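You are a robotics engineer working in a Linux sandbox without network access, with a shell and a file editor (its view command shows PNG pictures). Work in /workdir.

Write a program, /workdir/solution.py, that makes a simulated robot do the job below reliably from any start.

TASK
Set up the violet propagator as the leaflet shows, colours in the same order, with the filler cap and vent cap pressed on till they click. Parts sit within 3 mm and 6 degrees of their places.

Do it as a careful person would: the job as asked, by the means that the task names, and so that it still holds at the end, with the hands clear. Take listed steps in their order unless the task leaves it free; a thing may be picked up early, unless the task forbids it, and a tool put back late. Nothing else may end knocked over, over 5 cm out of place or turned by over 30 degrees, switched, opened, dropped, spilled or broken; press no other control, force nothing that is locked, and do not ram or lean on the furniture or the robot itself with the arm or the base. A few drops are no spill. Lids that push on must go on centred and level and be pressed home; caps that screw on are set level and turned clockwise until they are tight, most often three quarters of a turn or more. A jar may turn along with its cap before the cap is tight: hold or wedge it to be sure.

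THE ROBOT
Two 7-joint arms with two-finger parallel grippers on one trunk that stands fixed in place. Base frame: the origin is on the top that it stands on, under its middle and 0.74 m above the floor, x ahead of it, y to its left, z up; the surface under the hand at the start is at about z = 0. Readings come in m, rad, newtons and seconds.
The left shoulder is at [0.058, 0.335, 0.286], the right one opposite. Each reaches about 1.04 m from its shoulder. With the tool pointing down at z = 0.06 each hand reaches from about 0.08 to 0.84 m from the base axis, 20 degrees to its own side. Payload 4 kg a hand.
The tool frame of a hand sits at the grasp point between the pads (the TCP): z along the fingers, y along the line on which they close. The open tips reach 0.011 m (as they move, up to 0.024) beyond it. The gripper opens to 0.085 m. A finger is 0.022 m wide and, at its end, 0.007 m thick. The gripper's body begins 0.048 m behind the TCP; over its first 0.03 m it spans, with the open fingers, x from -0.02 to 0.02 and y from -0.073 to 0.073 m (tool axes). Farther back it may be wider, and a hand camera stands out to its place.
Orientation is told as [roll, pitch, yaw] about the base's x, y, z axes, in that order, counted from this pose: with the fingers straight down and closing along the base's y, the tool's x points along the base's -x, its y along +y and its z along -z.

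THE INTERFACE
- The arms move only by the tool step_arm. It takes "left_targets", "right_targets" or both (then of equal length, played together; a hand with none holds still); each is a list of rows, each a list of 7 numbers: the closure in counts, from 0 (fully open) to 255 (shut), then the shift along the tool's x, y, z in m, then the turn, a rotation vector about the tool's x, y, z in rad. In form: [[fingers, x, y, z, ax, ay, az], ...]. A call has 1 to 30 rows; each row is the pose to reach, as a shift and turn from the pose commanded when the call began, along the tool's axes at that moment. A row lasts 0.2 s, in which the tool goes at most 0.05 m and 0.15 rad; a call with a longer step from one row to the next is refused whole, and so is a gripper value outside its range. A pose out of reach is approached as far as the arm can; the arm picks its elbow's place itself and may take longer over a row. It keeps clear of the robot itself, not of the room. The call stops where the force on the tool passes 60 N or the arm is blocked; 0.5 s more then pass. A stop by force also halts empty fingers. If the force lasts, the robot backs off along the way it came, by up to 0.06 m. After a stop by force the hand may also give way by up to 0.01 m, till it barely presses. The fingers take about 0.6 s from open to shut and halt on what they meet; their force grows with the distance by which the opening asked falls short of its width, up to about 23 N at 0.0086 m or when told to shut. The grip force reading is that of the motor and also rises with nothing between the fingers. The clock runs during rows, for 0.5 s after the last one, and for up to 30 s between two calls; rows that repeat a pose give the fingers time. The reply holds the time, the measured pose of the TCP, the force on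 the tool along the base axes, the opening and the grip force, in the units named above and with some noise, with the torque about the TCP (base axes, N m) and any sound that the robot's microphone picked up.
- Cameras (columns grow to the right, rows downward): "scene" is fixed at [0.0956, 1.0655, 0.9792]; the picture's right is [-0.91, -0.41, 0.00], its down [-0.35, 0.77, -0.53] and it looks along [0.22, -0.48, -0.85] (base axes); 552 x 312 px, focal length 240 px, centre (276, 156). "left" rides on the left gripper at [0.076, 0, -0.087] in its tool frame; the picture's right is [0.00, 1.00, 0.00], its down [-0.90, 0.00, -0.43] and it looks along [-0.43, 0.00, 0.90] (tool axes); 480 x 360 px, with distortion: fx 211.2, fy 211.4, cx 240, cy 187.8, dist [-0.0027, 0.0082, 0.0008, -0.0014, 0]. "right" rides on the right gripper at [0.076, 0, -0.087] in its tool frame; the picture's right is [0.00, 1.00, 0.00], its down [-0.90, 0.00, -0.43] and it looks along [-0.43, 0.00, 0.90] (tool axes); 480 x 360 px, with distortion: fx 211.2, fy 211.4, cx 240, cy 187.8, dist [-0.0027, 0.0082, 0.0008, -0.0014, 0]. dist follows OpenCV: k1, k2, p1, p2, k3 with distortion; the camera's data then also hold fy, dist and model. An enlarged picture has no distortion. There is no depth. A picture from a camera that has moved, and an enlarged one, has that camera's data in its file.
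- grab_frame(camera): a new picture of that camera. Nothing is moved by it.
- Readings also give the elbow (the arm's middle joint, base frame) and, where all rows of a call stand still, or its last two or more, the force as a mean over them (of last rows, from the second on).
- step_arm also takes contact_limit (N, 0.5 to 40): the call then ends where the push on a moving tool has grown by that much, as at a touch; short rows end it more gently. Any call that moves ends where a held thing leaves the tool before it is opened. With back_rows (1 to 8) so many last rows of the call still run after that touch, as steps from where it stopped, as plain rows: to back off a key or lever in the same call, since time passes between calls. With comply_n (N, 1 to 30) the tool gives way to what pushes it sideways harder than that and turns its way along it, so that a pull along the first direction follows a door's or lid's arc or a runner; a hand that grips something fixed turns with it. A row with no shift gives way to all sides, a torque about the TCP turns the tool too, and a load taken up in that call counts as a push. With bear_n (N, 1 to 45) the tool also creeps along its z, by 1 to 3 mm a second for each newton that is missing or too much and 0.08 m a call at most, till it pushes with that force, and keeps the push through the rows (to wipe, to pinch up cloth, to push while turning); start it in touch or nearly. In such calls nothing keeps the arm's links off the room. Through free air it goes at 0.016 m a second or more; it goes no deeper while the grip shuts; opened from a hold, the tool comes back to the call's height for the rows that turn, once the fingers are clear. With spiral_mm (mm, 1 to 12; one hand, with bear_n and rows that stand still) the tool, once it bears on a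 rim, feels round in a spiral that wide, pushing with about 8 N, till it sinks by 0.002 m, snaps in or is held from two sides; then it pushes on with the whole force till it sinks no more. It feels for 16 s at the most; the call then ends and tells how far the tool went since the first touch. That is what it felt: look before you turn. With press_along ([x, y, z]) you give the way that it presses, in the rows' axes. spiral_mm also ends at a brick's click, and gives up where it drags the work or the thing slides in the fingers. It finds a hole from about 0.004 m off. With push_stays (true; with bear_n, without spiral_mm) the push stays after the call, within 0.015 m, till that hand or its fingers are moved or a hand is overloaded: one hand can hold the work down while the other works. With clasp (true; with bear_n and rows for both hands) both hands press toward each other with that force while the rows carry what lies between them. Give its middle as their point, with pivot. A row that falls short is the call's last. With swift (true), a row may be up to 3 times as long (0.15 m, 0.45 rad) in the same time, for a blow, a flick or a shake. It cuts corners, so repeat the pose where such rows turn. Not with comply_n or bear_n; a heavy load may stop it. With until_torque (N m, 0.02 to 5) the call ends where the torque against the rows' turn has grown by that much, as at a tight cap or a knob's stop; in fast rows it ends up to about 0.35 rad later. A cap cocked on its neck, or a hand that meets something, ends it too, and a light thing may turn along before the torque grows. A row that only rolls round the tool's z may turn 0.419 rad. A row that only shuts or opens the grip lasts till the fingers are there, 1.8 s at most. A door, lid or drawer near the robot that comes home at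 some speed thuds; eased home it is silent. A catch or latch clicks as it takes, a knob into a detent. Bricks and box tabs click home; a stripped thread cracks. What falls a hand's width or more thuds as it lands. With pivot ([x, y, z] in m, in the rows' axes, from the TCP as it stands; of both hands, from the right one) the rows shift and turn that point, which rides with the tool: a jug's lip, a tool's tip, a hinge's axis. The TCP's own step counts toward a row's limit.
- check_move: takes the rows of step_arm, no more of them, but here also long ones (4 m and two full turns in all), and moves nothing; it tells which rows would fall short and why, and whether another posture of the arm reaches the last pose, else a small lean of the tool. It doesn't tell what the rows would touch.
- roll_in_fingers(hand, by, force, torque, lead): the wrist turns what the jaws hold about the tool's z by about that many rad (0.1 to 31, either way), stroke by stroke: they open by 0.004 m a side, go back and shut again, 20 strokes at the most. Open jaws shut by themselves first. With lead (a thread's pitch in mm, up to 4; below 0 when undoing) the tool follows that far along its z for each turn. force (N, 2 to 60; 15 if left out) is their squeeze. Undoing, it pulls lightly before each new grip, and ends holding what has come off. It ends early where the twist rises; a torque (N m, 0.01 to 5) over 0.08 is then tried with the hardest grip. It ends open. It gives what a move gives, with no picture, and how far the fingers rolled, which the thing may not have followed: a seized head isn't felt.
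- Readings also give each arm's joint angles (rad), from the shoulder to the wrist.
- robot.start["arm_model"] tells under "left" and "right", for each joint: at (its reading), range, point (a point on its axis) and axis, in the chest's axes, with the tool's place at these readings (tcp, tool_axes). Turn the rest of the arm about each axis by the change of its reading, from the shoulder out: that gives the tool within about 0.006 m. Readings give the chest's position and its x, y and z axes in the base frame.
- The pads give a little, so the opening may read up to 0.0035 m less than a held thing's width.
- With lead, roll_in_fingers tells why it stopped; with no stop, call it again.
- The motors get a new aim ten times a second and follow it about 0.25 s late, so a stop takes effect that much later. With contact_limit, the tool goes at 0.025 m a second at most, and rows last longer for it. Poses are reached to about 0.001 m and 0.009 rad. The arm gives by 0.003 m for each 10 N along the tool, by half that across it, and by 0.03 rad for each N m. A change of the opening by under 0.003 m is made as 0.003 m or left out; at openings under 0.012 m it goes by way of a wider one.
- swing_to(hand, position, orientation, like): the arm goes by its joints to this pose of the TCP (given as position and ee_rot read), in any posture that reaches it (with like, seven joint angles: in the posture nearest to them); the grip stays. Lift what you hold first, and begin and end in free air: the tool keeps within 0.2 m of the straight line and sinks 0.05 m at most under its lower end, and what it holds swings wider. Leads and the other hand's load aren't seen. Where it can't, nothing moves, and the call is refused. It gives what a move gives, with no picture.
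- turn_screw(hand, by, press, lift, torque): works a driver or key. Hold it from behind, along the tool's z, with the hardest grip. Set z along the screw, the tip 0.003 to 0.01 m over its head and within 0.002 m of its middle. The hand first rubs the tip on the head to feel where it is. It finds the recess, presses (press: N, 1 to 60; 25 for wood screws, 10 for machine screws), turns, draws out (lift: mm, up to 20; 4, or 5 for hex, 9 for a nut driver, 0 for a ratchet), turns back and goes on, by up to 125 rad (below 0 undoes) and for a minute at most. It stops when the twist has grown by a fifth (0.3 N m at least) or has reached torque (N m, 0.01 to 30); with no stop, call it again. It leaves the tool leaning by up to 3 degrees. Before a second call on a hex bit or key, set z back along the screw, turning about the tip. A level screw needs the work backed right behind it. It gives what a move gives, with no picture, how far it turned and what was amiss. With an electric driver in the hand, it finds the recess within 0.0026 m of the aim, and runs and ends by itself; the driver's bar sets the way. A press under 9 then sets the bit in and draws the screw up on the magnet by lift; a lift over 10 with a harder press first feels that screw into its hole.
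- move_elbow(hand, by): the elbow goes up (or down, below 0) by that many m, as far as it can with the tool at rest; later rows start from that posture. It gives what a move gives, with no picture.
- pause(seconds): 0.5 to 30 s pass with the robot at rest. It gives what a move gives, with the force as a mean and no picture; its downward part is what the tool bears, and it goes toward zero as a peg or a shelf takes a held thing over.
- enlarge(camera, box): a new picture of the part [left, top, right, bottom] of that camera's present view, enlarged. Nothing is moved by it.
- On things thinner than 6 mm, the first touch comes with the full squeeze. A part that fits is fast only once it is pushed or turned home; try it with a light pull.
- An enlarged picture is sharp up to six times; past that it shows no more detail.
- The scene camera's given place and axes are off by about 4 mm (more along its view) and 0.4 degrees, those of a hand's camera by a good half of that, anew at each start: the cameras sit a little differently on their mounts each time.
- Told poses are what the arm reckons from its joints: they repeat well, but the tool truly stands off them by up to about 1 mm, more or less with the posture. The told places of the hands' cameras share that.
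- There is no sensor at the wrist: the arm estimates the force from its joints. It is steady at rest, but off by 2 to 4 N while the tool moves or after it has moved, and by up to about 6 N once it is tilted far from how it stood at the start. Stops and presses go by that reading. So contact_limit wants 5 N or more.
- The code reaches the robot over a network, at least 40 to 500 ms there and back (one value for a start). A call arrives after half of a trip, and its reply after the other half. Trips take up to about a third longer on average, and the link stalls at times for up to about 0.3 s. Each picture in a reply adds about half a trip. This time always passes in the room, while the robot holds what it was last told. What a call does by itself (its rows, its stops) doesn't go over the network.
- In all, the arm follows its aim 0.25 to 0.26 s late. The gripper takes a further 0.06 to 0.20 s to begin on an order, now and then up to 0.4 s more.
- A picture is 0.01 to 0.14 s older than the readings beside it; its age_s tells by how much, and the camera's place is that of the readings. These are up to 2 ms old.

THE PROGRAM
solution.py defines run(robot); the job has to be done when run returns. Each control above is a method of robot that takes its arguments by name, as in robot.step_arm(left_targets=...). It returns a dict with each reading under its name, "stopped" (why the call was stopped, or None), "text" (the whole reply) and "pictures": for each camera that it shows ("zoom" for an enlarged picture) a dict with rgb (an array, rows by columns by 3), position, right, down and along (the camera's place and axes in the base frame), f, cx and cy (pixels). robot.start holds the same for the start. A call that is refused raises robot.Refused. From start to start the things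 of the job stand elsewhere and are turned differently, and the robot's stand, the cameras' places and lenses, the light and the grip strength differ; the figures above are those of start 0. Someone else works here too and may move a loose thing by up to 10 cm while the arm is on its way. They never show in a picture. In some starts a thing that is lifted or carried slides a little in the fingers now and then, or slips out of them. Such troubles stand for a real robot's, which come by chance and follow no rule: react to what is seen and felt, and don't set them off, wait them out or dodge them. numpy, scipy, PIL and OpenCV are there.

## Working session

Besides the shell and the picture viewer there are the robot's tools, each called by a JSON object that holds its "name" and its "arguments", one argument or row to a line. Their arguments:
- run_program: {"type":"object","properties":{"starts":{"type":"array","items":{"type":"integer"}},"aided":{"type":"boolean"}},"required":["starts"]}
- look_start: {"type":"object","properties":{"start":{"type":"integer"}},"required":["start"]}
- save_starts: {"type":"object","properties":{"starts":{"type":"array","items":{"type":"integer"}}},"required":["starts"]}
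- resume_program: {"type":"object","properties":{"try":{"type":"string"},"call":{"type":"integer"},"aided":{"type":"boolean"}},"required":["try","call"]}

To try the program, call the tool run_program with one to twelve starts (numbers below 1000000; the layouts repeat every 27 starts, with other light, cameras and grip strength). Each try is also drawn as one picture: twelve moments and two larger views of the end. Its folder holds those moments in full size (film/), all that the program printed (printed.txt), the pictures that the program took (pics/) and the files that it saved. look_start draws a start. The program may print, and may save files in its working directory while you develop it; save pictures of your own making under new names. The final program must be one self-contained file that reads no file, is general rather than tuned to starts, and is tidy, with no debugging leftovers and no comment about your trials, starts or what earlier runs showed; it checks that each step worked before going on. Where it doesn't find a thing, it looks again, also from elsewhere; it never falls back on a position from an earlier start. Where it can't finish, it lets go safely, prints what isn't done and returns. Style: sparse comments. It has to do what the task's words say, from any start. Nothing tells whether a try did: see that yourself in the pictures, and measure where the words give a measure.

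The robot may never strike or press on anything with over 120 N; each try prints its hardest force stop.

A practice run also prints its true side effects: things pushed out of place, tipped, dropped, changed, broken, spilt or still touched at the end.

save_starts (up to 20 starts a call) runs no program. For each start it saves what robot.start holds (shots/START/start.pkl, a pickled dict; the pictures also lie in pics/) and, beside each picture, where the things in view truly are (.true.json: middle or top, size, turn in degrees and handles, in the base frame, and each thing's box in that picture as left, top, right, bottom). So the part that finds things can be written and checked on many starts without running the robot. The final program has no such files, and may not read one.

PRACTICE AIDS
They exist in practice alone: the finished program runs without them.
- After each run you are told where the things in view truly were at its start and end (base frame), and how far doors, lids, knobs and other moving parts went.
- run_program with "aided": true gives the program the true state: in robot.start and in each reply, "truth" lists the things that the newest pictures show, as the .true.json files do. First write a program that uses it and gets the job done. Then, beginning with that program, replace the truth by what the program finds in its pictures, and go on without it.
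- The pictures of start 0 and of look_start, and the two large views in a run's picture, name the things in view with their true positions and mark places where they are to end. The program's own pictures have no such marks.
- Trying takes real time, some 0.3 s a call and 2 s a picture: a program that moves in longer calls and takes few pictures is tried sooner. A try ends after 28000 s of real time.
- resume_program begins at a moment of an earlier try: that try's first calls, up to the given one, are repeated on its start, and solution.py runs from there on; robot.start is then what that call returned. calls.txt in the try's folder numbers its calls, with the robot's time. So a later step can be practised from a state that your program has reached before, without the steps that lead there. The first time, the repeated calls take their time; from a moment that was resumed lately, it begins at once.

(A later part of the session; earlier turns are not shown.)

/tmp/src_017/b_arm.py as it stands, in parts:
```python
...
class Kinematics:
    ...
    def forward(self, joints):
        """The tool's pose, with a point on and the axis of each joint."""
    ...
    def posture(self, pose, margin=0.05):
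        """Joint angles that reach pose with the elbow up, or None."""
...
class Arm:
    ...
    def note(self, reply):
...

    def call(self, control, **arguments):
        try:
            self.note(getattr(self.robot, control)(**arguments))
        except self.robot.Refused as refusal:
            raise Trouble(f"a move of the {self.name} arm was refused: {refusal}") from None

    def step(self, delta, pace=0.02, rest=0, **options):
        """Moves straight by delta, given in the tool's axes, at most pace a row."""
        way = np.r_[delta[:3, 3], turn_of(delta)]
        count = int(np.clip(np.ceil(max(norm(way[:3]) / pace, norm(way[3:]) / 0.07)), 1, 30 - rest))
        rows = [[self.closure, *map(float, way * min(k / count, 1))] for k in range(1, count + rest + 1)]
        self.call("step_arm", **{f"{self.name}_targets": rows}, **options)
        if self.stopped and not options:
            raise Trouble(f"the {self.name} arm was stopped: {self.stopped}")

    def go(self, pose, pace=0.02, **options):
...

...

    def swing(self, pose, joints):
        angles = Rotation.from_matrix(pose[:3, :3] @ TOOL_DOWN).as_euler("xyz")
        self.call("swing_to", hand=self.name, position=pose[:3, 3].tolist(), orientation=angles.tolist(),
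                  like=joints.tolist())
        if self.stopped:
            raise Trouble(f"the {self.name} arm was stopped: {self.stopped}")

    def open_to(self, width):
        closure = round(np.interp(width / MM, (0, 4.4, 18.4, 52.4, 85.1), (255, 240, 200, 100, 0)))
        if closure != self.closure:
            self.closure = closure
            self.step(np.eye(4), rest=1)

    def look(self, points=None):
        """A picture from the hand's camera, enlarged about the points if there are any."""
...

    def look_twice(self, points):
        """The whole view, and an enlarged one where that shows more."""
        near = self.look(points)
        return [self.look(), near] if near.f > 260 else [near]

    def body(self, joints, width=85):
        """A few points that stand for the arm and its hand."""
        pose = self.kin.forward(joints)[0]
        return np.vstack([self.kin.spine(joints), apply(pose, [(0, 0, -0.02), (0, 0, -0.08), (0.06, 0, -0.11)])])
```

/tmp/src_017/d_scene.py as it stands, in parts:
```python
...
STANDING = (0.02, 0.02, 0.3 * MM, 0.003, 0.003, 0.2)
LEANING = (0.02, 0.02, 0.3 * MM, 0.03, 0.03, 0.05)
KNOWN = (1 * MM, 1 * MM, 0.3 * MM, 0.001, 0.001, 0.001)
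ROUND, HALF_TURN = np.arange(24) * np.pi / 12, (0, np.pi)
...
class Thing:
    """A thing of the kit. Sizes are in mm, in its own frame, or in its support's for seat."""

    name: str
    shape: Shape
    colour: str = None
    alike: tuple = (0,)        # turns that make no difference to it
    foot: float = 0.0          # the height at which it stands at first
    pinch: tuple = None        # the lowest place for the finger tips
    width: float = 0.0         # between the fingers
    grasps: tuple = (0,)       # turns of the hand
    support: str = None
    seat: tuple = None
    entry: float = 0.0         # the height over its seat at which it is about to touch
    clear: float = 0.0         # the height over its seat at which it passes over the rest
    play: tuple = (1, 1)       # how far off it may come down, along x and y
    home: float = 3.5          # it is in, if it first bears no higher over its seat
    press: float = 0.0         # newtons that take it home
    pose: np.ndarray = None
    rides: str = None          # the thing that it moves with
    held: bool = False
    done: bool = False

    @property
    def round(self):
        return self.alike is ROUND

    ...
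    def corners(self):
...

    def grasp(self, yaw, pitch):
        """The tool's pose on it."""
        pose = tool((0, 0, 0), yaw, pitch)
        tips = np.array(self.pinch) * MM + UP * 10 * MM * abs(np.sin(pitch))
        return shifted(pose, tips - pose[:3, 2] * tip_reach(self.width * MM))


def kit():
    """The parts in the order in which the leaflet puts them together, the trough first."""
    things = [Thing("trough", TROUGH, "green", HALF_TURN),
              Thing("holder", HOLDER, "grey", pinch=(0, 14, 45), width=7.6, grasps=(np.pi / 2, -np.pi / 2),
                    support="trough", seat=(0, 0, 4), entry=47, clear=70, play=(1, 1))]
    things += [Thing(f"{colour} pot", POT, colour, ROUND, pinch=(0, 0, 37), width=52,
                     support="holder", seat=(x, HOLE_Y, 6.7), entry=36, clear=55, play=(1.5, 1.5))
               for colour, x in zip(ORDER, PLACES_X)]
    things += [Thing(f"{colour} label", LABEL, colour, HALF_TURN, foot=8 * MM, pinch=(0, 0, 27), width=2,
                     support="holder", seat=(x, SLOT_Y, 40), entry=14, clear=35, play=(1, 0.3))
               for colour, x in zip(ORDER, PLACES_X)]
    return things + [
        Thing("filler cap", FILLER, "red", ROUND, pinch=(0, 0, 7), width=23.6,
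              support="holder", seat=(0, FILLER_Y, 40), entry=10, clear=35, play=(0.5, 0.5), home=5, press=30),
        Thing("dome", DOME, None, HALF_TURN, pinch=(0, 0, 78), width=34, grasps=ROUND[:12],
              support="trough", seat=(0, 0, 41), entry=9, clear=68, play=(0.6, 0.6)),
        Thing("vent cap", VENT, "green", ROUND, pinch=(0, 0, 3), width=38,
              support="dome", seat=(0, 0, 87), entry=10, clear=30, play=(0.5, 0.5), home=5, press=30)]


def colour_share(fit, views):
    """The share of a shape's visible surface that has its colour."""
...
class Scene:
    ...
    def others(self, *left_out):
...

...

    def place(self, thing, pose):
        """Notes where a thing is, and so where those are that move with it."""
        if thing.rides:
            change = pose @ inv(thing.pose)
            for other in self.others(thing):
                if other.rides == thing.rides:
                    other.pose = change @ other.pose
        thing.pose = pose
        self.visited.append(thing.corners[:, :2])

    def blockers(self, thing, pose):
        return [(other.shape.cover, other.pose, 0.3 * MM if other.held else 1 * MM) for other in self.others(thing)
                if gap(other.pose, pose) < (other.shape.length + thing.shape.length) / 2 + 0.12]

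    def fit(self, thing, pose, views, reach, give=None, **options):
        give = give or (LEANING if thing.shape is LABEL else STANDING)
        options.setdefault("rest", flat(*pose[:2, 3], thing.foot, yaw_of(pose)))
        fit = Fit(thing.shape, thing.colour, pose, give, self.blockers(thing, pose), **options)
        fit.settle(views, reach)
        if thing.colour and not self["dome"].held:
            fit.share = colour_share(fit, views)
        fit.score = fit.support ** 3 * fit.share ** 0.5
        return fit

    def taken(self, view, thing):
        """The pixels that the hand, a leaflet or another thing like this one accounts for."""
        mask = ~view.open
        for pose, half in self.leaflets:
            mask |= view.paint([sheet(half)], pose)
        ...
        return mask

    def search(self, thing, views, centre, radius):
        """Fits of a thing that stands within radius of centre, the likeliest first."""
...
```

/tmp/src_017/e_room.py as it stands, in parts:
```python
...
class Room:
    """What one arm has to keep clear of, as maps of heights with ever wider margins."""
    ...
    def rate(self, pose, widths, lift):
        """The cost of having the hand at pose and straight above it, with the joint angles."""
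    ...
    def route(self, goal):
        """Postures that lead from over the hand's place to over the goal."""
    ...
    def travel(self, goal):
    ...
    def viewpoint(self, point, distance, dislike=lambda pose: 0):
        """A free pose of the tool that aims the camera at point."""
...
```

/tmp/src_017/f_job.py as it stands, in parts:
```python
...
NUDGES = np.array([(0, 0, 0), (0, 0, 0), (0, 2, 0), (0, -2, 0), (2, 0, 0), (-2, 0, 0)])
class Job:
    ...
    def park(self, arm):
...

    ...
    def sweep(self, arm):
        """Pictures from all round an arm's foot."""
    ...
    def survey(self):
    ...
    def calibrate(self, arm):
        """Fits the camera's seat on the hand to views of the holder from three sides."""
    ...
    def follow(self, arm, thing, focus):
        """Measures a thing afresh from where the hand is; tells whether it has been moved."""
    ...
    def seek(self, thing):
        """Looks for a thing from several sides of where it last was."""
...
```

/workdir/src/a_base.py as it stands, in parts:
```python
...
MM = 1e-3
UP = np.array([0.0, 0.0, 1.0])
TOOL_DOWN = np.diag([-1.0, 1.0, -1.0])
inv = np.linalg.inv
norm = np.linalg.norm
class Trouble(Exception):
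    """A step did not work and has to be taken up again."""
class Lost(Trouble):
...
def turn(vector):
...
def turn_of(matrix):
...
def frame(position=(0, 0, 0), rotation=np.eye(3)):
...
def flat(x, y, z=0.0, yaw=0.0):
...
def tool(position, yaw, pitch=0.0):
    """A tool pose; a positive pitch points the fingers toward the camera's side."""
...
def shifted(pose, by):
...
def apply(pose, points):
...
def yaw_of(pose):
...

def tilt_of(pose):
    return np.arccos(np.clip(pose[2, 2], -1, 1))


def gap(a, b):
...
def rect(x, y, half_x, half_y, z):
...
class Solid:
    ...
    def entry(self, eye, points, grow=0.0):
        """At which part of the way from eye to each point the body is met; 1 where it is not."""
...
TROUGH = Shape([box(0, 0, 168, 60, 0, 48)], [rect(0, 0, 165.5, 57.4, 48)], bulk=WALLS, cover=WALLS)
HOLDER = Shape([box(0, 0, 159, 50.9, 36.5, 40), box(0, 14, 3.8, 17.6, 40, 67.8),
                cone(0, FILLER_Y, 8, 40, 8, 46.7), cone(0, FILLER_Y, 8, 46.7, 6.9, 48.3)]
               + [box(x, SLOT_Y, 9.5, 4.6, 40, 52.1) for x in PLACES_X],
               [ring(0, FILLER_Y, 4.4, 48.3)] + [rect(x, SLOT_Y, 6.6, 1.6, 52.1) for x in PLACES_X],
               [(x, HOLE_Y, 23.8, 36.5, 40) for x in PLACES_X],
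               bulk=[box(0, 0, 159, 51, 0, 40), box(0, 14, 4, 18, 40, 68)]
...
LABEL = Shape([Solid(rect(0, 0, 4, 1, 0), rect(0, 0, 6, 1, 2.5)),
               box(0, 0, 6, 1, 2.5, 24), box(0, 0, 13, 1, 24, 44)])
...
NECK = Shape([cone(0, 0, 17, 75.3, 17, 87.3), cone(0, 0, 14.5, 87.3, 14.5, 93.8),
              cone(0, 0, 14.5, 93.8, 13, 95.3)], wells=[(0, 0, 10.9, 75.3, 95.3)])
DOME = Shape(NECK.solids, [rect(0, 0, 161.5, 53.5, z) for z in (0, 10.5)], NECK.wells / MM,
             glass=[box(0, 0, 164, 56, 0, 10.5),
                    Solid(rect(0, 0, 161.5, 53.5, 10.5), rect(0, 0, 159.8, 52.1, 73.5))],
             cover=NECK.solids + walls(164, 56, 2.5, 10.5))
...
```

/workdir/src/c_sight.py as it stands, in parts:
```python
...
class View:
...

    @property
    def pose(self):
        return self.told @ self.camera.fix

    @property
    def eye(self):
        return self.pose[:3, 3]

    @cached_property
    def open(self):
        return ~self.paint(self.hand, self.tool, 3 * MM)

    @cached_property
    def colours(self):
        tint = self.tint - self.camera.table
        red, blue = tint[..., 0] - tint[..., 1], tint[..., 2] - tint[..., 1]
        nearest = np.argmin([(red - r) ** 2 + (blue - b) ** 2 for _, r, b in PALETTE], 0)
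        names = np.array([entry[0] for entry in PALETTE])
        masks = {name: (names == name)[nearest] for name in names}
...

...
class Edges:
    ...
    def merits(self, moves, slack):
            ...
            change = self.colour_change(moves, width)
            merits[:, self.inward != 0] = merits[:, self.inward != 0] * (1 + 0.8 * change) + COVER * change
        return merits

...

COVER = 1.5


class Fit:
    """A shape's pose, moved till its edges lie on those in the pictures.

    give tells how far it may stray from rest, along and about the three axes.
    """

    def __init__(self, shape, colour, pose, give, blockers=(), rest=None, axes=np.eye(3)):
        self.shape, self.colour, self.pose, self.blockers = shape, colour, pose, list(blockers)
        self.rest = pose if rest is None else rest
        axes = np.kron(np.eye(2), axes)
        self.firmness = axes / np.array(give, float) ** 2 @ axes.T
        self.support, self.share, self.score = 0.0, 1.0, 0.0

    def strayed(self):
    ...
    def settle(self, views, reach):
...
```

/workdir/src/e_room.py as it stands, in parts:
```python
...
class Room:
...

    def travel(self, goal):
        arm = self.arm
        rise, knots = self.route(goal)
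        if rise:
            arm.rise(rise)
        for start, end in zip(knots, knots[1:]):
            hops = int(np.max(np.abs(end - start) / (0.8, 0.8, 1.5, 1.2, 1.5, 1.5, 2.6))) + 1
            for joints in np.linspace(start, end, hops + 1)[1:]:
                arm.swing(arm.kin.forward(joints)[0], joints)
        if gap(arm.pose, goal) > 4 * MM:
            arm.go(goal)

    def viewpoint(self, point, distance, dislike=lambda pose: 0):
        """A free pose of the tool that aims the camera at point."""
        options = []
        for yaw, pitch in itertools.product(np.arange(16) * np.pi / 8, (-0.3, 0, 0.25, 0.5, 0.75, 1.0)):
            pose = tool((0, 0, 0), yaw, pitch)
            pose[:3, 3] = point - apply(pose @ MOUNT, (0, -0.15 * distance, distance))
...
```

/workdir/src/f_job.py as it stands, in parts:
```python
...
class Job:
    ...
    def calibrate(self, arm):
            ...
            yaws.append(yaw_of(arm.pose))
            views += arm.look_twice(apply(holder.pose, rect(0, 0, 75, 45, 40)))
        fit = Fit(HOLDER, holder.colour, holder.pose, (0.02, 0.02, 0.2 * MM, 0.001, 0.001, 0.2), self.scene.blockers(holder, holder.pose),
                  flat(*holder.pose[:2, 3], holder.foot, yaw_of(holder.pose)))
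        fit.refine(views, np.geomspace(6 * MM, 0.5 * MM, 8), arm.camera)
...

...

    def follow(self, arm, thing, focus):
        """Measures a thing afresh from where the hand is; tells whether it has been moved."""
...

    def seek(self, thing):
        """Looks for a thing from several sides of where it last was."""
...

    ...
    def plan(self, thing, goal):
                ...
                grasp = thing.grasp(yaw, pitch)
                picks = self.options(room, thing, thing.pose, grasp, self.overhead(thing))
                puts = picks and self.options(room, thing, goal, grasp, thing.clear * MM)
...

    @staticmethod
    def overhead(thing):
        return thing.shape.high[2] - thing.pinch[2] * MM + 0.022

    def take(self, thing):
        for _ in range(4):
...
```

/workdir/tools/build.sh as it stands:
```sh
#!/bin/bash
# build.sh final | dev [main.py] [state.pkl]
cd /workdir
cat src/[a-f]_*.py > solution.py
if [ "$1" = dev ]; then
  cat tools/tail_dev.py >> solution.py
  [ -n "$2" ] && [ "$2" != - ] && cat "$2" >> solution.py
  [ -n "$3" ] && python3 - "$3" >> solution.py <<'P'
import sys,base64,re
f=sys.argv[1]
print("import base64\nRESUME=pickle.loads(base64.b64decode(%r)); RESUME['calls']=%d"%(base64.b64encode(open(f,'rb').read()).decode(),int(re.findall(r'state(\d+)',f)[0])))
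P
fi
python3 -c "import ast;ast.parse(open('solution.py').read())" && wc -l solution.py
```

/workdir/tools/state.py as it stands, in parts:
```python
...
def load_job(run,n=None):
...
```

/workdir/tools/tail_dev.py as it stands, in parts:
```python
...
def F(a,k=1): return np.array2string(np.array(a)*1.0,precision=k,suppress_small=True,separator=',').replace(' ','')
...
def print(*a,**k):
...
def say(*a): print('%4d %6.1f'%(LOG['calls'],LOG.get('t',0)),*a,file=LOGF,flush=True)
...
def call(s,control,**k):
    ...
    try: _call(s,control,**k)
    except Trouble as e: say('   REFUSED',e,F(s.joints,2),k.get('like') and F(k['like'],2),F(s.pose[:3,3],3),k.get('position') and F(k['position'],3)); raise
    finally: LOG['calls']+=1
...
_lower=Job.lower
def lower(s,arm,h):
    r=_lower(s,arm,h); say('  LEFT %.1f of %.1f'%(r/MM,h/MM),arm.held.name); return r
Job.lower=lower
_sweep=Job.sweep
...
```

```bash
cd /workdir; tail -32 runs/017_start3/log.txt | grep -v "^ *[~^]" | cut -c1-150 | tail -16; tail -4 runs/017_start3/calls.txt; sed -n '/PLAN vent/,$p' runs/017_start3/log.txt | grep -E "contact_limit" | sed -E 's/ +/ /g; s/l step_arm//' | cut -c1-110; cd tools; python3 - <<'E'
from state import *
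np.set_printoptions(precision=3,suppress=True)
job=load_job('017_start3'); arm=job.arms[0]
print([ (t.name,t.done,t.held) for t in job.scene.things.values()][-4:])
v=job.scene['vent cap']; arm.held=None; v.held=False; v.pose=None
pose=tool((0.457,0.526,0.152),np.radians(120+88-90-30),0)
for yaw in (30,120,210,300):
    pose=tool((0.457,0.526,0.152),np.radians(yaw),0); arm.joints=arm.kin.posture(pose); arm.pose=pose; arm.width=0
    if arm.joints is None: continue
    room=job.room(arm); g=room.viewpoint(np.array([.457,.526,0]),.36); rise,kn=room.route(g)
    print(yaw,g[:3,3],rise,[arm.kin.forward(k)[0][:3,3] for k in kn])
E
```

```text
    def MAIN(job): job.assemble() if RESUME else job.run()
  File "solution.py", line 1447, in run
    self.assemble()
  File "solution.py", line 1452, in assemble
    self.install(thing)
  File "solution.py", line 1442, in install
    self.seek(thing)
  File "solution.py", line 1259, in seek
    room.travel(room.viewpoint(centre, 0.36, lambda pose: sum(
        2 * max(0, np.cos(yaw_of(pose) - yaw)) for yaw in yaws)))
  File "solution.py", line 1113, in travel
    arm.swing(arm.kin.forward(joints)[0], joints)
  File "solution.py", line 381, in swing
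    raise Trouble(f"the {self.name} arm was stopped: {self.stopped}")
<run_path>.Trouble: the left arm was stopped: stopped (left hand): the force on the tool passed its limit at 89 N (the readings are from after the sto

418 508.7 s step_arm
419 509.8 s step_arm
420 512.5 s step_arm
421 515.0 s swing_to
 316 426.6  {'contact_limit': 8} moved [0.9,-0.1,-19.2] z 29.0 F [0.8,0.,1.] w 57.5 
 328 439.1  {'contact_limit': 6} moved [-0.1,0.,0.] z 170.0 F [0.1,0.9,1.8] w 37.2 TOUCH4
 333 442.6  {'contact_limit': 6} moved [-0.2,-0.3,-0.3] z 169.5 F [0.,1.,1.2] w 37.2 TOUCH4
 340 447.2  {'contact_limit': 6} moved [0.3,-0.2,-0.5] z 169.0 F [0.,0.4,0.2] w 37.2 TOUCH5
 345 450.7  {'contact_limit': 6} moved [-0.1,0.,-1.2] z 168.6 F [0.3,0.6,-0.7] w 37.2 TOUCH5
 350 454.2  {'contact_limit': 6} moved [-0.3,0.2,-0.3] z 168.2 F [1.1,0.2,1.2] w 37.2 TOUCH5
 355 457.9  {'contact_limit': 6} moved [0.2,0.2,-2.7] z 168.2 F [-0.7,0.,0.8] w 37.2 TOUCH5
 366 465.7  {'contact_limit': 6} moved [0.3,0.2,-0.8] z 168.4 F [0.3,0.9,0.5] w 37.2 TOUCH5
 375 471.7  {'contact_limit': 6} moved [0.2,-0.7,-1.9] z 166.3 F [0.8,2.,0.2] w 36.7 TOUCH7
 380 475.3  {'contact_limit': 6} moved [0.2,-0.2,-0.2] z 165.3 F [1.6,0.1,1.2] w 36.7 TOUCH4
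 404 499.9  {'contact_limit': 6} moved [-0.3,0.2,-0.7] z 154.9 F [1.1,1.1,0.] w 35.7 TOUCH4
 409 503.3  {'contact_limit': 6} moved [-0.5,-0.1,-0.2] z 153.9 F [2.5,1.2,0.7] w 35.7 TOUCH4
 418 508.7  {'contact_limit': 6} moved [0.8,1.8,-2.6] z 149.7 F [-0.1,2.9,2.6] w 21.2 TOUCH4
[('filler cap', True, False), ('dome', True, False), ('vent cap', False, True), ('stand', False, False)]
120 [0.469 0.498 0.261] 0.03 [array([0.457, 0.526, 0.182]), array([0.469, 0.498, 0.261])]
210 [0.425 0.513 0.26 ] 0.03 [array([0.457, 0.526, 0.182]), array([0.425, 0.513, 0.26 ])]
300 [0.435 0.548 0.261] 0.03 [array([0.457, 0.526, 0.182]), array([0.435, 0.548, 0.261])]
```

```bash
cd /workdir; ls runs/017_start3/state3*; cat > /tmp/m.py <<'E'
def MAIN(job):
    arm=job.arms[0]; v=job.scene['vent cap']; v.pose=None; v.held=False; arm.held=None
    say('joints',F(arm.joints,2),F(arm.pose[:3,3],3),'ik',F(arm.kin.posture(arm.pose,.02),2))
    _sw=Arm.swing
    def sw(s,p,j):
        say('swing',F(s.joints,2),'->',F(j,2),F(p[:3,3],3),'tilt %.0f'%np.degrees(np.pi-tilt_of(p)))
        try: _sw(s,p,j)
        finally: say('  now',F(s.joints,2),F(s.pose[:3,3],3),s.text[:300])
    Arm.swing=sw
    _rt=Room.route
    def rt(s,g):
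        r=_rt(s,g); say('route',F(g[:3,3],3),r[0],F(r[1],2)); return r
    Room.route=rt
    room=job.room(arm); room.travel(room.viewpoint(np.array([.457,.526,0]),.36))
E
tools/build.sh dev /tmp/m.py $(ls runs/017_start3/state3*|tail -1)
```

```text
runs/017_start3/state309.pkl
runs/017_start3/state319.pkl
1584 solution.py
```

{"name": "resume_program", "arguments": {
  "try": "017_start3",
  "call": 419
}}

```text
start 3: the program ran to its end; ended at 515 s after 2 calls; force stops 1, the hardest at 81 N; side effects: vp dome is still touched; picture: runs/019_start3/film.png
truly, at the start (base frame, m): water trough middle [0.448, 0.532, 0.024], turned -92.0 degrees; pot holder middle [0.311, 0.779, 0.034], turned 3.0 degrees; pink pot middle [0.298, 0.362, 0.037], turned 122.0 degrees; pink plant label middle [0.466, 0.242, 0.03], turned -101.0 degrees; blue pot middle [0.148, 0.501, 0.037], turned -107.0 degrees; blue plant label middle [0.481, 0.32, 0.03], turned -101.0 degrees; yellow pot middle [0.316, 0.229, 0.037], turned -28.0 degrees; yellow plant label middle [0.458, 0.202, 0.03], turned -101.0 degrees; purple pot middle [0.17, 0.311, 0.037], turned 47.0 degrees; purple plant label middle [0.472, 0.281, 0.03], turned -101.0 degrees; clear dome middle [0.312, 0.973, 0.048], turned 170.0 degrees; filler cap middle [0.176, 0.608, 0.008], turned 5.0 degrees; vent cap middle [0.342, 0.597, 0.007], turned -96.0 degrees; propagator leaflet middle [0.643, 0.558, 0.133], turned -90.0 degrees; hanger hook middle [0.395, 0.015, 0.071], turned -90.0 degrees; hook block middle [0.395, 0.015, 0.01], turned -90.0 degrees
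truly, at the end (base frame, m): water trough middle [0.446, 0.533, 0.024], turned -99.0 degrees; pot holder middle [0.446, 0.533, 0.038], turned 81.0 degrees; pink pot middle [0.414, 0.419, 0.048], turned 142.0 degrees; pink plant label middle [0.461, 0.411, 0.066], turned -99.0 degrees; blue pot middle [0.425, 0.487, 0.048], turned -145.0 degrees; blue plant label middle [0.472, 0.48, 0.066], turned -99.0 degrees; yellow pot middle [0.44, 0.582, 0.048], turned 64.0 degrees; yellow plant label middle [0.487, 0.574, 0.066], turned -99.0 degrees; purple pot middle [0.45, 0.652, 0.048], turned 180.0 degrees; purple plant label middle [0.498, 0.644, 0.066], turned -99.0 degrees; clear dome middle [0.447, 0.533, 0.087], turned 81.0 degrees; filler cap middle [0.479, 0.528, 0.052], turned -57.0 degrees; vent cap middle [0.528, 0.482, 0.019], turned -100.0 degrees; propagator leaflet middle [0.643, 0.558, 0.133], turned -90.0 degrees; label stand middle [0.465, 0.262, 0.011], turned -101.0 degrees; nectar dish middle [0.35, -0.37, 0.048], turned -90.0 degrees
stopped: stopped (left hand): the force on the tool passed its limit at 81 N (the readings are from after the stop); the commanded pose is now the measured one
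```

```bash
cd /workdir; cut -c1-330 runs/019_start3/log.txt | head -20
```

```text
 319  509.8 joints [-2.17,1.85,-1.2,2.27,-0.4,0.12,2.42] [0.433,0.535,0.152] ik [-1.32,1.17,0.,2.29,1.57,-1.57,0.3]
 319  509.8 route [0.269,0.604,0.166] 0.16 [[-1.32,0.64,0.,2.38,1.57,-1.57,-0.14],
[-1.66,0.5,0.,2.06,-0.88,1.33,2.61]]
 320  512.3 swing [-2.13,1.52,-1.59,2.36,-0.59,0.03,2.1] -> [-1.49,0.57,0.,2.22,0.35,-0.12,1.24] [0.112,0.802,0.07] tilt 27
 321  514.9     l swing_to {} moved [-28.,28.8,-175.9] z 136.8 F [0.1,2.1,6.] w 0.0 stopped (left hand): the force on the tool passed its limit at 81 N (the readings are from after the stop); the commanded pose is now the measured one
 321  514.9   now [-2.03,1.16,-1.13,2.27,-0.61,0.14,1.84] [0.405,0.563,0.137] t: 514.9
left_position: [0.4045, 0.563, 0.1368]
left_ee_rot: [0.551, 0.953, -2.766]
left_wrist_force: [0.1, 2.1, 6.0]
left_wrist_torque: [-0.13, 0.17, -0.31]
left_gripper_width: 0.0
left_grip_force: 30.0
left_joint angles: [-2.026, 1.157, -1.126, 2.272, -0.614, 0.141, 1.838]
left_elbow: [-0.117, 0.6
 321  514.9 Traceback (most recent call last):
  File "solution.py", line 1564, in run
    MAIN(job)
    ~~~~^^^^^
  File "solution.py", line 1582, in MAIN
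    room=job.room(arm); room.travel(room.viewpoint(np.array([.457,.526,0]),.36))
```

```bash
cd /workdir; python3 - <<'E'
p='src/c_sight.py'; s=open(p).read()
s=s.replace("COVER = 1.5\n\n\n","").replace("COVER * change","1.5 * change")
open(p,'w').write(s)

p='src/b_arm.py'; s=open(p).read()
s=s.replace('''    def call(self, control, **arguments):
        try:
            self.note(getattr(self.robot, control)(**arguments))
        except self.robot.Refused as refusal:
            raise Trouble(f"a move of the {self.name} arm was refused: {refusal}") from None
''','''    def call(self, control, **arguments):
        """Makes a move; a stop is trouble unless it is the touch that was asked for."""
        self.note(getattr(self.robot, control)(**arguments))
        if self.stopped and ("contact_limit" not in arguments or self.dropped):
            raise Trouble(f"the {self.name} arm {self.stopped}")

    @property
    def dropped(self):
        return bool(self.held) and (self.width < max(self.held.width * MM - 6 * MM, 0.8 * MM)
                                    or "left the tool" in (self.stopped or ""))
''')
s=s.replace('''        self.call("step_arm", **{f"{self.name}_targets": rows}, **options)
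        if self.stopped and not options:
            raise Trouble(f"the {self.name} arm was stopped: {self.stopped}")
''','''        self.call("step_arm", **{f"{self.name}_targets": rows}, **options)
''')
a=s.index('    def swing(self'); b=s.index('    def open_to')
s=s[:a]+'''    def swing(self, joints):
        pose = self.kin.forward(joints)[0]
        angles = Rotation.from_matrix(pose[:3, :3] @ TOOL_DOWN).as_euler("xyz")
        try:
            self.call("swing_to", hand=self.name, position=pose[:3, 3].tolist(), orientation=angles.tolist(),
                      like=joints.tolist())
        except self.robot.Refused:
            for between in np.linspace(self.joints, joints, 5)[1:]:
                self.go(self.kin.forward(between)[0])

'''+s[b:]
a=s.index('    def look_twice'); b=s.index('    def body')
s=s[:a]+'''    def look_over(self, spots):
        """The whole view, and an enlarged one about each group of points."""
        return [self.look()] + [self.look(points) for points in spots]

'''+s[b:]
open(p,'w').write(s)

p='src/e_room.py'; s=open(p).read()
a=s.index('    def travel(self'); b=s.index('    def viewpoint')
s=s[:a]+'''    def travel(self, goal):
        arm = self.arm
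        for _ in range(3):
            rise, knots = self.route(goal)
            if not rise:
                break
            arm.rise(rise)
        else:
            raise Trouble(f"the {arm.name} arm finds no way out")
        for start, end in zip(knots, knots[1:]):
            hops = int(np.max(np.abs(end - start) / (0.8, 0.8, 1.5, 1.2, 1.5, 1.5, 2.6))) + 1
            for joints in np.linspace(start, end, hops + 1)[1:]:
                arm.swing(joints)
        if gap(arm.pose, goal) > 4 * MM:
            arm.go(goal)

'''+s[b:]
open(p,'w').write(s)

p='src/d_scene.py'; s=open(p).read()
s=s.replace("LEANING = (0.02, 0.02, 0.3 * MM, 0.03, 0.03, 0.05)\n","LEANING = (0.02, 0.02, 0.3 * MM, 0.1, 0.04, 0.05)\nSEATED = (2 * MM, 2 * MM, 2 * MM, 0.05, 0.05, 0.05)\n")
s=s.replace('''    press: float = 0.0         # newtons that take it home
''','''    blind: bool = False        # it hides its seat when it is close to it
    clicks: bool = False
''')
s=s.replace('''    foot: float = 0.0          # the height at which it stands at first
''','''    foot: float = 0.0          # the height at which it stands, in metres
''')
s=s.replace('home=5, press=30),\n        Thing("dome"','home=5, clicks=True),\n        Thing("dome"')
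s=s.replace('seat=(0, 0, 41), entry=9, clear=68, play=(0.6, 0.6))','seat=(0, 0, 40), entry=9, clear=70, play=(0.5, 0.5), home=2.5, blind=True)')
s=s.replace('seat=(0, 0, 87), entry=10, clear=30, play=(0.5, 0.5), home=5, press=30)','seat=(0, 0, 87.3), entry=10, clear=62, play=(0.5, 0.5), home=4, blind=True, clicks=True)')
a=s.index('    def place(self'); b=s.index('    def blockers')
s=s[:a]+'''    def place(self, thing, pose):
        """Notes where a thing is, and so where those are that move with it."""
        if thing.rides and (thing.shape is not LABEL or gap(pose, thing.pose) > 8 * MM):
            change = level(pose, 0) @ inv(level(thing.pose, 0))
            for other in self.others(thing):
                if other.rides == thing.rides:
                    other.pose = change @ other.pose
        thing.pose = pose
        self.visited.append(thing.corners[:, :2])

'''+s[b:]
a=s.index('    def fit(self'); b=s.index('    def taken')
s=s[:a]+'''    def fit(self, thing, pose, views, reach, give=None, rest=None, axes=None, shape=None):
        give = give or (LEANING if thing.shape is LABEL else STANDING)
        rest = level(pose, thing.foot) if rest is None else rest
        fit = Fit(shape or thing.shape, thing.colour, pose, give, self.blockers(thing, pose), rest, axes)
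        fit.settle(views, reach)
        dome = self["dome"]
        if thing.colour and not (thing.shape is TROUGH and (dome.held or dome.done)):
            fit.share = colour_share(fit, views)
        fit.score = fit.support ** 3 * fit.share ** 0.5
        return fit

'''+s[b:]
open(p,'w').write(s)

p='src/c_sight.py'; s=open(p).read()
s=s.replace('''    give tells how far it may stray from rest, along and about the three axes.''','''    give tells how far it may stray from rest, along and about the given axes or else its own.''')
s=s.replace("rest=None, axes=np.eye(3)):","rest=None, axes=None):")
s=s.replace("        axes = np.kron(np.eye(2), axes)\n","        axes = np.kron(np.eye(2), self.rest[:3, :3] if axes is None else axes)\n")
open(p,'w').write(s)

p='src/a_base.py'; s=open(p).read()
s=s.replace('''def tilt_of(pose):''','''def level(pose, z):
    return flat(*pose[:2, 3], z, yaw_of(pose))


def tilt_of(pose):''')
open(p,'w').write(s)

p='src/f_job.py'; s=open(p).read()
s=s.replace("views += arm.look_twice(apply(holder.pose, rect(0, 0, 75, 45, 40)))","views += arm.look_over([apply(holder.pose, rect(0, 0, 75, 45, 40))])")
s=s.replace('''        fit = Fit(HOLDER, holder.colour, holder.pose, (0.02, 0.02, 0.2 * MM, 0.001, 0.001, 0.2), self.scene.blockers(holder, holder.pose),
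                  flat(*holder.pose[:2, 3], holder.foot, yaw_of(holder.pose)))''','''        fit = Fit(HOLDER, holder.colour, holder.pose, (0.02, 0.02, 0.2 * MM, 0.001, 0.001, 0.2),
                  self.scene.blockers(holder, holder.pose), level(holder.pose, holder.foot))''')
a=s.index('    def follow(self'); b=s.index('    def seek(self')
s=s[:a]+'''    def follow(self, thing, views):
        """Measures a thing afresh in the whole view and the enlarged ones; gives how far it has moved."""
        scene, before = self.scene, thing.pose
        fits = [scene.fit(thing, thing.pose, views, 5 * MM)]
        if fits[0].score < 0.3:
            fits += [scene.fit(thing, fit.pose, views, 2 * MM) for fit in scene.search(thing, views[:1], thing.middle, 0.15)]
        fit = max(fits, key=lambda fit: fit.score)
        if fit.score < 0.1:
            raise Lost(thing)
        scene.place(thing, thing.nearest(fit.pose))
        return gap(before, thing.pose)

'''+s[b:]
a=s.index('    def take(self')
s=s[:a]+'''    def approach(self, thing):
        """Brings an open hand over the part; gives the arm and the tool's pose on the part."""
        for _ in range(4):
            plan = self.plan(thing, self.scene.seat(thing))
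            if not plan:
                raise Trouble(f"no arm can bring the {thing.name} to its place")
            arm, grasp = plan
            self.park(self.other(arm))
            if not arm.camera.calibrated:
                self.sweep(arm)
                self.calibrate(arm)
            room = self.room(arm, thing)
            spread = next((extra for extra in (0.02, 0.014, 0.01)
                           if room.rate(thing.pose @ grasp, [thing.width * MM + extra], 0)[0] < 3), 0.006)
            arm.open_to(thing.width * MM + spread)
            self.room(arm).travel(shifted(thing.pose @ grasp, UP * thing.overhead))
            if self.follow(thing, arm.look_over([thing.handle])) < 8 * MM:
                return arm, thing.pose @ grasp
        raise Trouble(f"the {thing.name} does not stay in one place")

    def take(self, thing):
        arm, target = self.approach(thing)
        spread = arm.width
        arm.go(shifted(target, UP * (thing.overhead - 0.012)))
        arm.go(target, 0.005, contact_limit=8)
        if not arm.stopped:
            view = arm.look(thing.handle)
            fit = self.scene.fit(thing, thing.pose, [view], 4 * MM)
            if gap(fit.pose, thing.pose) < 4 * MM and fit.score > 0.05:
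                arm.open_to(0)
        if not max(thing.width * MM - 4.5 * MM, 0.8 * MM) < arm.width < thing.width * MM + 2 * MM:
            arm.open_to(spread)
            arm.rise(thing.overhead)
            raise Trouble(f"the fingers did not get round the {thing.name}")
        arm.held, arm.grip, thing.rides, thing.held = thing, inv(view.tool) @ fit.pose, None, True
        arm.grip[1, 3] -= apply(arm.grip, np.array(thing.pinch) * MM)[1]
        if thing.shape is LABEL:
            arm.grip[:3, :3] = turn(np.cross(arm.grip[:3, 1], (0, np.sign(arm.grip[1, 1]), 0))) @ arm.grip[:3, :3]
            arm.grip[1, 3] = 0
        arm.rise(0.035, 0.008)
        thing.pose = arm.pose @ arm.grip
        self.check_grip(arm, [arm.look(thing.corners)], 3 * MM)
        return arm

    def check_grip(self, arm, views, reach=1 * MM):
        """Measures how the held part sits in the fingers, and whether it has slid."""
        thing, hand = arm.held, views[-1].tool
        pose = hand @ arm.grip
        loose = np.array((3 * MM, 0.6 * MM, 2 * MM, 0.01, 0.05, 0.01) if thing.shape is LABEL else
                         (3 * MM, 1 * MM, 3 * MM, 0.02, 0.08, 0.04))
        fit, slid = (self.scene.fit(thing, pose, views, span, tuple(loose * span / (3 * MM)), pose, hand[:3, :3])
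                     for span in (reach, 7 * MM))
        if slid.score > 1.3 * fit.score + 0.05:
            fit = slid
        arm.grip, thing.pose = inv(hand) @ fit.pose, fit.pose

    # ------------------------------------------------------------ setting it in

    def focus(self, arm, thing):
        """The spots at which the held part and its seat are seen best."""
        shape, seat, held = thing.shape, self.scene.seat(thing), arm.pose @ arm.grip
        if shape.length > 0.2:
            ends = [rect(side * (shape.high[0] / MM - 10), 0, 20, 62, 0) for side in (-1, 1)]
            seat = shifted(seat, UP * thing.entry * MM) @ flat(0, 0, 0, np.pi * (seat[:3, 0] @ held[:3, 0] < 0))
            top = UP * 0.04 * (shape is HOLDER)
            return [np.vstack([apply(held, end + top), apply(seat, end)]) for end in ends] + [thing.handle]
        around = apply(seat, shape.corners + np.sign(shape.corners) * (0.012, 0.012, 0))
        return [np.vstack([around[around[:, 2] < seat[2, 3] + (thing.entry + 2) * MM], apply(held, shape.corners)])]

    def check_support(self, thing, views, reach):
        scene, support = self.scene, self.scene[thing.support]
        if support.shape is DOME:
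            support.pose = scene.fit(support, support.pose, views, 3 * MM, KNOWN, shape=NECK).pose
        else:
            scene.place(support, scene.fit(support, support.pose, views, reach, KNOWN).pose)

    def bring(self, arm, thing):
        """Carries the part over its seat; gives the turn at which it is to go in, and the tool's pose."""
        scene = self.scene
        guide = scene["trough" if thing.support == "dome" else thing.support]
        for _ in range(4):
            room = self.room(arm)
            options = self.options(room, thing, scene.seat(thing), inv(arm.grip), thing.clear * MM)
            if not options:
                raise Trouble(f"the {thing.name} cannot be set in as it is held")
            target = min(options, key=lambda entry: entry[0] + 0.15 * abs(entry[1][6] - arm.joints[6]))[2]
            turned = inv(scene.seat(thing)) @ target @ arm.grip
            room.travel(shifted(target, UP * thing.clear * MM))
            thing.pose = arm.pose @ arm.grip
            views = arm.look_over(self.focus(arm, thing))
            self.check_grip(arm, views[1:])
            if self.follow(guide, views) < 8 * MM:
                self.check_support(thing, views[1:], 1 * MM)
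                return turned, views[-1].tool
        raise Trouble(f"the {guide.name} does not stay in one place")

    def line_up(self, arm, thing, nudge):
        """Steps down to just over the seat, correcting by what the camera shows; gives the height left."""
        turned, hand = self.bring(arm, thing)
        foot = thing.shape.corners[thing.shape.corners[:, 2] < thing.shape.low[2] + 1 * MM]
        for attempt in range(7):
            seat = self.scene.seat(thing) @ frame(nudge) @ turned
            off = apply(inv(seat) @ hand @ arm.grip, foot) - foot
            height, aside = off[:, 2].min(), np.abs(off[:, :2]).max(0)
            if height < (thing.entry + 6) * MM and np.all(aside < np.array(thing.play) * MM * (1 + attempt / 2)):
                return off[:, 2].mean()
            hover = 1.0 if (thing.entry + 2.7) * MM < height < (thing.entry + 7) * MM else 4.0
            arm.step(inv(hand) @ shifted(seat, UP * (thing.entry + hover) * MM) @ inv(arm.grip), 0.006)
            thing.pose = arm.pose @ arm.grip
            if thing.blind:
                views = [arm.look()]
            else:
                views = [arm.look(points) for points in self.focus(arm, thing)[:2]]
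                self.check_grip(arm, views)
                self.check_support(thing, views, 2 * MM)
            hand = views[-1].tool
        raise Trouble(f"the {thing.name} cannot be lined up")

    @staticmethod
    def lower(arm, height):
        """Goes down till the held part bears on something; gives the height that is left."""
        floor = arm.pose[2, 3] - height
        if height > 0.02:
            arm.rise(0.008 - height, 0.004, contact_limit=6)
        if not arm.stopped:
            arm.rise(floor - 4 * MM - arm.pose[2, 3], 0.0012, contact_limit=6)
        return arm.pose[2, 3] - floor

    @staticmethod
    def press(arm, force):
        arm.rise(-0.02, 0.0012, contact_limit=force)
        return "snap" in arm.text or "click" in arm.text

    @staticmethod
    def release(arm):
        thing = arm.held
        thing.pose = arm.pose @ arm.grip
        arm.held, thing.held = None, False
        arm.open_to(thing.width * MM + 6 * MM)
        arm.rise(thing.overhead, 0.01)

    def set_in(self, arm, thing):
        for nudge in NUDGES:
            left = self.lower(arm, self.line_up(arm, thing, nudge * np.array([*thing.play, 0]) * MM))
            if left < thing.home * MM:
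                break
            arm.rise(thing.clear * MM - left, 0.008)
        else:
            raise Trouble(f"the {thing.name} does not go in")
        if thing.clicks and not (self.press(arm, 30) or self.press(arm, 38)):
            arm.rise(thing.clear * MM, 0.008)
            raise Trouble(f"the {thing.name} did not click")
        self.release(arm)
        seat = self.scene.seat(thing)
        thing.pose, thing.rides = thing.nearest(seat), "trough"
        thing.foot = self.scene[thing.support].foot + thing.seat[2] * MM
        thing.done = True
        self.check_seat(arm, thing)

    def check_seat(self, arm, thing):
        """Whether the part, now let go, sits in its place."""
        scene = self.scene
        views = [arm.look(thing.corners)] + [arm.look(thing.handle)] * (thing.shape is DOME)
        if thing.shape.length < 0.2:
            self.check_support(thing, views, 2 * MM)
        seat = thing.nearest(scene.seat(thing))
        fit = scene.fit(thing, seat, views, 3 * MM, SEATED, seat)
        if thing.shape is DOME:
            thing.pose = level(fit.pose, thing.foot)
        return fit.score > 0.15 and norm(fit.strayed()[:3]) < 4 * MM and tilt_of(fit.pose) < 0.15

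    def install(self, thing):
        for _ in range(3):
            try:
                return self.set_in(next((arm for arm in self.arms if arm.held), None) or self.take(thing), thing)
            except Lost as lost:
                print(lost)
                self.seek(lost.thing)
            except Trouble as trouble:
                print(trouble)
                for arm in self.arms:
                    if arm.dropped:
                        thing.pose, thing.held, arm.held = level(arm.pose @ arm.grip, 0), False, None
                        self.seek(thing)
        raise Trouble(f"the {thing.name} could not be put in its place")

    def run(self):
        self.survey()
        self.assemble()

    def assemble(self):
        for thing in self.scene.things.values():
            if thing.support and not thing.done:
                self.install(thing)
        for arm in self.arms:
            self.park(arm)


def run(robot):
    Job(robot).run()
'''
a=s.index('    @staticmethod\n    def overhead'); b=s.index('    def approach')
s=s[:a]+s[b:]
s=s.replace("self.overhead(thing)","thing.overhead")
open(p,'w').write(s)

p='src/d_scene.py'; s=open(p).read()
s=s.replace('''    def grasp(self, yaw, pitch):''','''    @property
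    def handle(self):
        """Points round the piece of it that the fingers take."""
        pinch = np.array(self.pinch) * MM
        near = NECK.corners if self.shape is DOME else self.shape.corners
        return apply(self.pose, pinch + 1.2 * (near - pinch).clip(-0.06, 0.06))

    @property
    def overhead(self):
        """How far the hand has to rise from it to be clear."""
        return self.shape.high[2] - self.pinch[2] * MM + 0.022

    def nearest(self, pose):
        """Of the poses that are alike to this one, that which is turned most like its own."""
        return max((pose @ flat(0, 0, 0, angle) for angle in self.alike),
                   key=lambda other: other[:3, 0] @ self.pose[:3, 0])

    def grasp(self, yaw, pitch):''')
open(p,'w').write(s)

p='tools/tail_dev.py'; s=open(p).read()
s=s.replace('''    except Trouble as e: say('   REFUSED',e,F(s.joints,2),k.get('like') and F(k['like'],2),F(s.pose[:3,3],3),k.get('position') and F(k['position'],3)); raise''','''    except s.robot.Refused as e: say('   REFUSED',e,F(s.joints,2),k.get('like') and F(k['like'],2),F(s.pose[:3,3],3),k.get('position') and F(k['position'],3)); raise
    except Trouble as e: say('   STOP',control,F(p0[:3,3]/MM),F(s.pose[:3,3]/MM),'w %.1f'%(s.width/MM),*[l for l in s.text.splitlines() if 'heard' in l]); raise''')
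s=s.replace('''def lower(s,arm,h):
    r=_lower(s,arm,h);''','''def lower(arm,h):
    r=_lower(arm,h);''').replace("Job.lower=lower","Job.lower=staticmethod(lower)\n_cs=Job.check_seat\ndef cs(s,arm,t):\n    r=_cs(s,arm,t); say('  SEAT',t.name,r); return r\nJob.check_seat=cs\n_cg=Job.check_grip\ndef cg(s,arm,*a):\n    g=arm.grip; _cg(s,arm,*a); d=arm.grip@inv(g); p=np.array(arm.held.pinch)*MM; say('  GRIP',arm.held.name,F((apply(arm.grip,p)-apply(g,p))/MM),F(np.degrees(turn_of(d))))\nJob.check_grip=cg")
open(p,'w').write(s)
E
grep -n "def look\|look_twice" src/*; tools/build.sh dev - runs/017_start4/state286.pkl
```

```text
src/b_arm.py:130:    def look(self, points=None):
src/b_arm.py:141:    def look_over(self, spots):
1647 solution.py
```

{"name": "resume_program", "arguments": {
  "try": "017_start4",
  "call": 286
}}

```text
start 4: the program ran to its end; ended at 523 s after 56 calls; force stops 0; side effects: none; picture: runs/020_start4/film.png
truly, at the start (base frame, m): water trough middle [0.307, 0.647, 0.024], turned -90.0 degrees; pot holder middle [0.222, 0.92, 0.034], turned 3.0 degrees; pink pot middle [0.154, 0.376, 0.037], turned 88.0 degrees; pink plant label middle [0.332, 0.296, 0.03], turned -81.0 degrees; blue pot middle [0.468, 0.323, 0.037], turned -23.0 degrees; blue plant label middle [0.32, 0.375, 0.03], turned -81.0 degrees; yellow pot middle [0.146, 0.653, 0.037], turned -4.0 degrees; yellow plant label middle [0.338, 0.256, 0.03], turned -81.0 degrees; purple pot middle [0.202, 0.289, 0.037], turned -63.0 degrees; purple plant label middle [0.325, 0.335, 0.03], turned -81.0 degrees; clear dome middle [0.17, 1.086, 0.048], turned 167.0 degrees; filler cap middle [0.192, 0.819, 0.008], turned 47.0 degrees; vent cap middle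 [0.01, 0.656, 0.007], turned 63.0 degrees; propagator leaflet middle [0.486, 0.614, 0.133], turned -89.0 degrees; hanger hook middle [0.295, 0.115, 0.071], turned -90.0 degrees; hook block middle [0.295, 0.115, 0.01], turned -90.0 degrees
truly, at the end (base frame, m): water trough middle [0.307, 0.648, 0.024], turned -90.0 degrees; pot holder middle [0.306, 0.647, 0.038], turned -90.0 degrees; pink pot middle [0.319, 0.765, 0.048], turned -108.0 degrees; pink plant label middle [0.268, 0.765, 0.066], turned -90.0 degrees; blue pot middle [0.32, 0.695, 0.048], turned 66.0 degrees; blue plant label middle [0.27, 0.694, 0.066], turned -90.0 degrees; yellow pot middle [0.32, 0.6, 0.048], turned -31.0 degrees; yellow plant label middle [0.27, 0.599, 0.066], turned -90.0 degrees; purple pot middle [0.32, 0.53, 0.048], turned -120.0 degrees; purple plant label middle [0.271, 0.529, 0.066], turned -90.0 degrees; clear dome middle [0.307, 0.648, 0.088], turned 90.0 degrees; filler cap middle [0.272, 0.647, 0.052], turned 33.0 degrees; vent cap middle [0.307, 0.648, 0.134], turned -4.0 degrees; nectar dish middle [0.25, -0.27, 0.048], turned -90.0 degrees
```

```bash
cd /workdir; sed -E 's/ +/ /g' runs/020_start4/log.txt | cut -c1-170 | head -70
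```

```text
 286 439.6 PLAN dome ('left', 'yaw -103', 'tilt 17') 0.2s
 292 448.5 fit#0 dome sup 0.83 col 1.00 at [170.3,1085.8,-0.1] 167.1 chg [-1.1,-1.,-0.1][0.2,0.1,0.3] 
 294 452.1 l step_arm {'contact_limit': 8} moved [-1.1,0.9,-28.1] z 102.9 F [0.5,0.2,-0.8] w 54.1 
 295 452.1 fit#1 dome sup 0.82 col 1.00 at [170.2,1085.9,-0.3] 167.2 chg [0.1,-0.,-0.1][0.1,-0.,0.1] 
 298 455.9 fit#2 dome sup 0.77 col 1.00 at [170.1,1085.6,34.8] 167.1 chg [-0.4,-0.4,0.2][-0.2,0.1,-0.1] 
 298 455.9 fit#3 dome sup 0.77 col 1.00 at [169.9,1085.6,34.2] 167.1 chg [-0.2,-0.3,-0.4][-0.4,0.,-0.1] 
 298 455.9 GRIP dome [0.1,0.2,-0.1] [-0.1,0.2,0.1]
 298 455.9 STATE after take dome
 306 463.8 fit#4 dome sup 0.78 col 1.00 at [306.4,648.7,109.5] 90.7 chg [-0.1,0.,0.][0.,0.1,-0.] seat [-1.2,0.4,69.5][-0.1,-0.3,-179.9]
 306 463.8 fit#5 dome sup 0.78 col 1.00 at [306.4,648.7,109.5] 90.7 chg [-0.1,0.,0.][0.,0.1,-0.] seat [-1.2,0.4,69.5][-0.1,-0.3,-179.9]
 306 463.8 GRIP dome [0.,-0.,-0.] [-0.1,-0.,0.]
 306 463.8 fit#6 trough sup 0.88 col 1.00 at [306.6,647.2,-0.2] -89.5 chg [0.3,0.5,-0.2][-0.1,0.,-0.1] 
 306 463.8 fit#7 trough sup 0.96 col 1.00 at [306.6,647.2,-0.2] -89.5 chg [-0.,0.,0.][0.,-0.,0.] 
 313 474.6 l step_arm {'contact_limit': 6} moved [0.6,0.3,-12.1] z 144.2 F [0.9,-0.5,-0.1] w 32.6 TOUCH14
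 313 474.6 LEFT 1.0 of 13.1 dome
 317 477.3 fit#8 dome sup 0.81 col 1.00 at [306.1,647.8,40.6] 90.4 chg [0.5,0.5,0.8][0.2,0.2,-0.1] seat [-0.5,-0.5,0.8][-0.3,0.3,179.9]
 317 477.3 SEAT dome True
 317 477.3 STATE after set_in dome
 317 477.3 PLAN vent cap ('left', 'yaw -158', 'tilt 0') 1.2s
 321 483.2 fit#9 vent cap sup 0.94 col 0.80 at [11.,656.,0.6] 158.8 chg [-0.2,-0.5,0.9][-0.,-0.2,1.4] 
 323 486.7 l step_arm {'contact_limit': 8} moved [0.8,0.,-19.7] z 27.2 F [0.2,-1.4,0.] w 57.3 
 324 486.7 fit#10 vent cap sup 0.97 col 0.34 at [11.2,656.,0.7] 159.2 chg [-0.2,-0.1,0.1][0.,-0.,0.4] 
 327 490.4 fit#11 vent cap sup 0.94 col 0.24 at [10.5,656.,36.2] 159.4 chg [-0.2,0.,0.2][-0.1,0.1,0.3] 
 327 490.4 fit#12 vent cap sup 0.95 col 0.24 at [10.5,656.,36.2] 160.3 chg [-0.2,0.,0.2][-0.1,0.1,1.1] 
 327 490.4 GRIP vent cap [0.1,0.2,-0.2] [0.,0.2,-0.3]
 327 490.4 STATE after take vent cap
 331 494.9 fit#13 vent cap sup 0.87 col 0.88 at [306.4,648.7,188.9] 90.5 chg [0.1,0.1,-0.3][0.,0.,-0.] seat [0.9,-0.3,61.6][-0.,-0.1,0.1]
 331 494.9 fit#14 vent cap sup 0.86 col 0.88 at [306.4,648.7,188.8] 90.0 chg [0.1,0.1,-0.3][0.1,0.,-0.6] seat [1.,-0.3,61.5][0.,-0.1,-0.4]
 331 494.9 GRIP vent cap [-0.1,-0.,0.3] [-0.,-0.,0.]
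 331 494.9 fit#15 trough sup 0.71 col 1.00 at [306.3,646.3,0.] -89.5 chg [0.9,-0.3,0.2][0.,0.,-0.] 
 331 494.9 fit#16 dome sup 0.76 col 1.00 at [306.2,648.2,40.2] 90.4 chg [1.4,-0.4,0.2][0.,0.,0.] seat [-2.,-0.1,0.1][-0.,0.,179.9]
 334 502.5 l step_arm {'contact_limit': 6} moved [0.5,0.7,-12.1] z 155.4 F [1.2,1.2,1.5] w 37.8 TOUCH15
 334 502.5 LEFT 1.7 of 13.8 vent cap
 335 506.5 l step_arm {'contact_limit': 30} moved [0.5,-0.2,-6.9] z 148.5 F [-3.9,-6.1,27.6] w 37.8 heard: snap
 339 509.7 fit#17 dome sup 1.00 col 1.00 at [306.5,648.1,40.] 90.4 chg [-0.1,-0.3,-0.1][-0.,-0.,0.] seat [-1.8,0.2,-0.][-0.,0.,179.9]
 339 509.7 fit#18 vent cap sup 0.88 col 0.89 at [306.7,647.9,127.9] 90.0 chg [-0.2,-0.2,0.6][0.,-0.,-0.4] seat [-0.2,-0.2,0.6][0.,-0.,-0.4]
 339 509.7 SEAT vent cap True
 339 509.7 STATE after set_in vent cap
```

```bash
cd /workdir
cat > tools/brief.sh <<'E'
#!/bin/bash
# brief.sh RUNPREFIX : one block per try
for d in /workdir/runs/$1*; do python3 - $d <<'P'
import sys,re
d=sys.argv[1]; L=open(d+'/log.txt').read().splitlines(); out=[]; left=[]
for l in L:
    s=re.sub(' +',' ',l).strip()
    if m:=re.search(r'LEFT (\S+) of \S+ (.*)',s): left.append(''.join(w[:2] for w in m[2].split())+':'+m[1])
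    elif m:=re.search(r'GRIP (.*) \[(.*)\] \[(.*)\]',s):
        a=max(abs(float(x)) for x in m[2].split(',')); b=max(abs(float(x)) for x in m[3].split(','))
        if a>2 or b>3: out.append(s)
    elif re.search(r'PRINT|REFUSED|STOP|Error|Trouble:|SEAT.*False|passed its',s) or ('heard' in s and 'snap' not in s): out.append(s[:170])
    elif 'PLAN' in s and ('right' in s or 'None' in s): out.append(s)
print('==',d.split('/')[-1],L[-1].split()[1],'s',' '.join(left)); print(*out[:int(sys.argv[2]) if len(sys.argv)>2 else 14],sep='\n') if out else 0
P
done
E
tools/build.sh dev
```

```text
1645 solution.py
```

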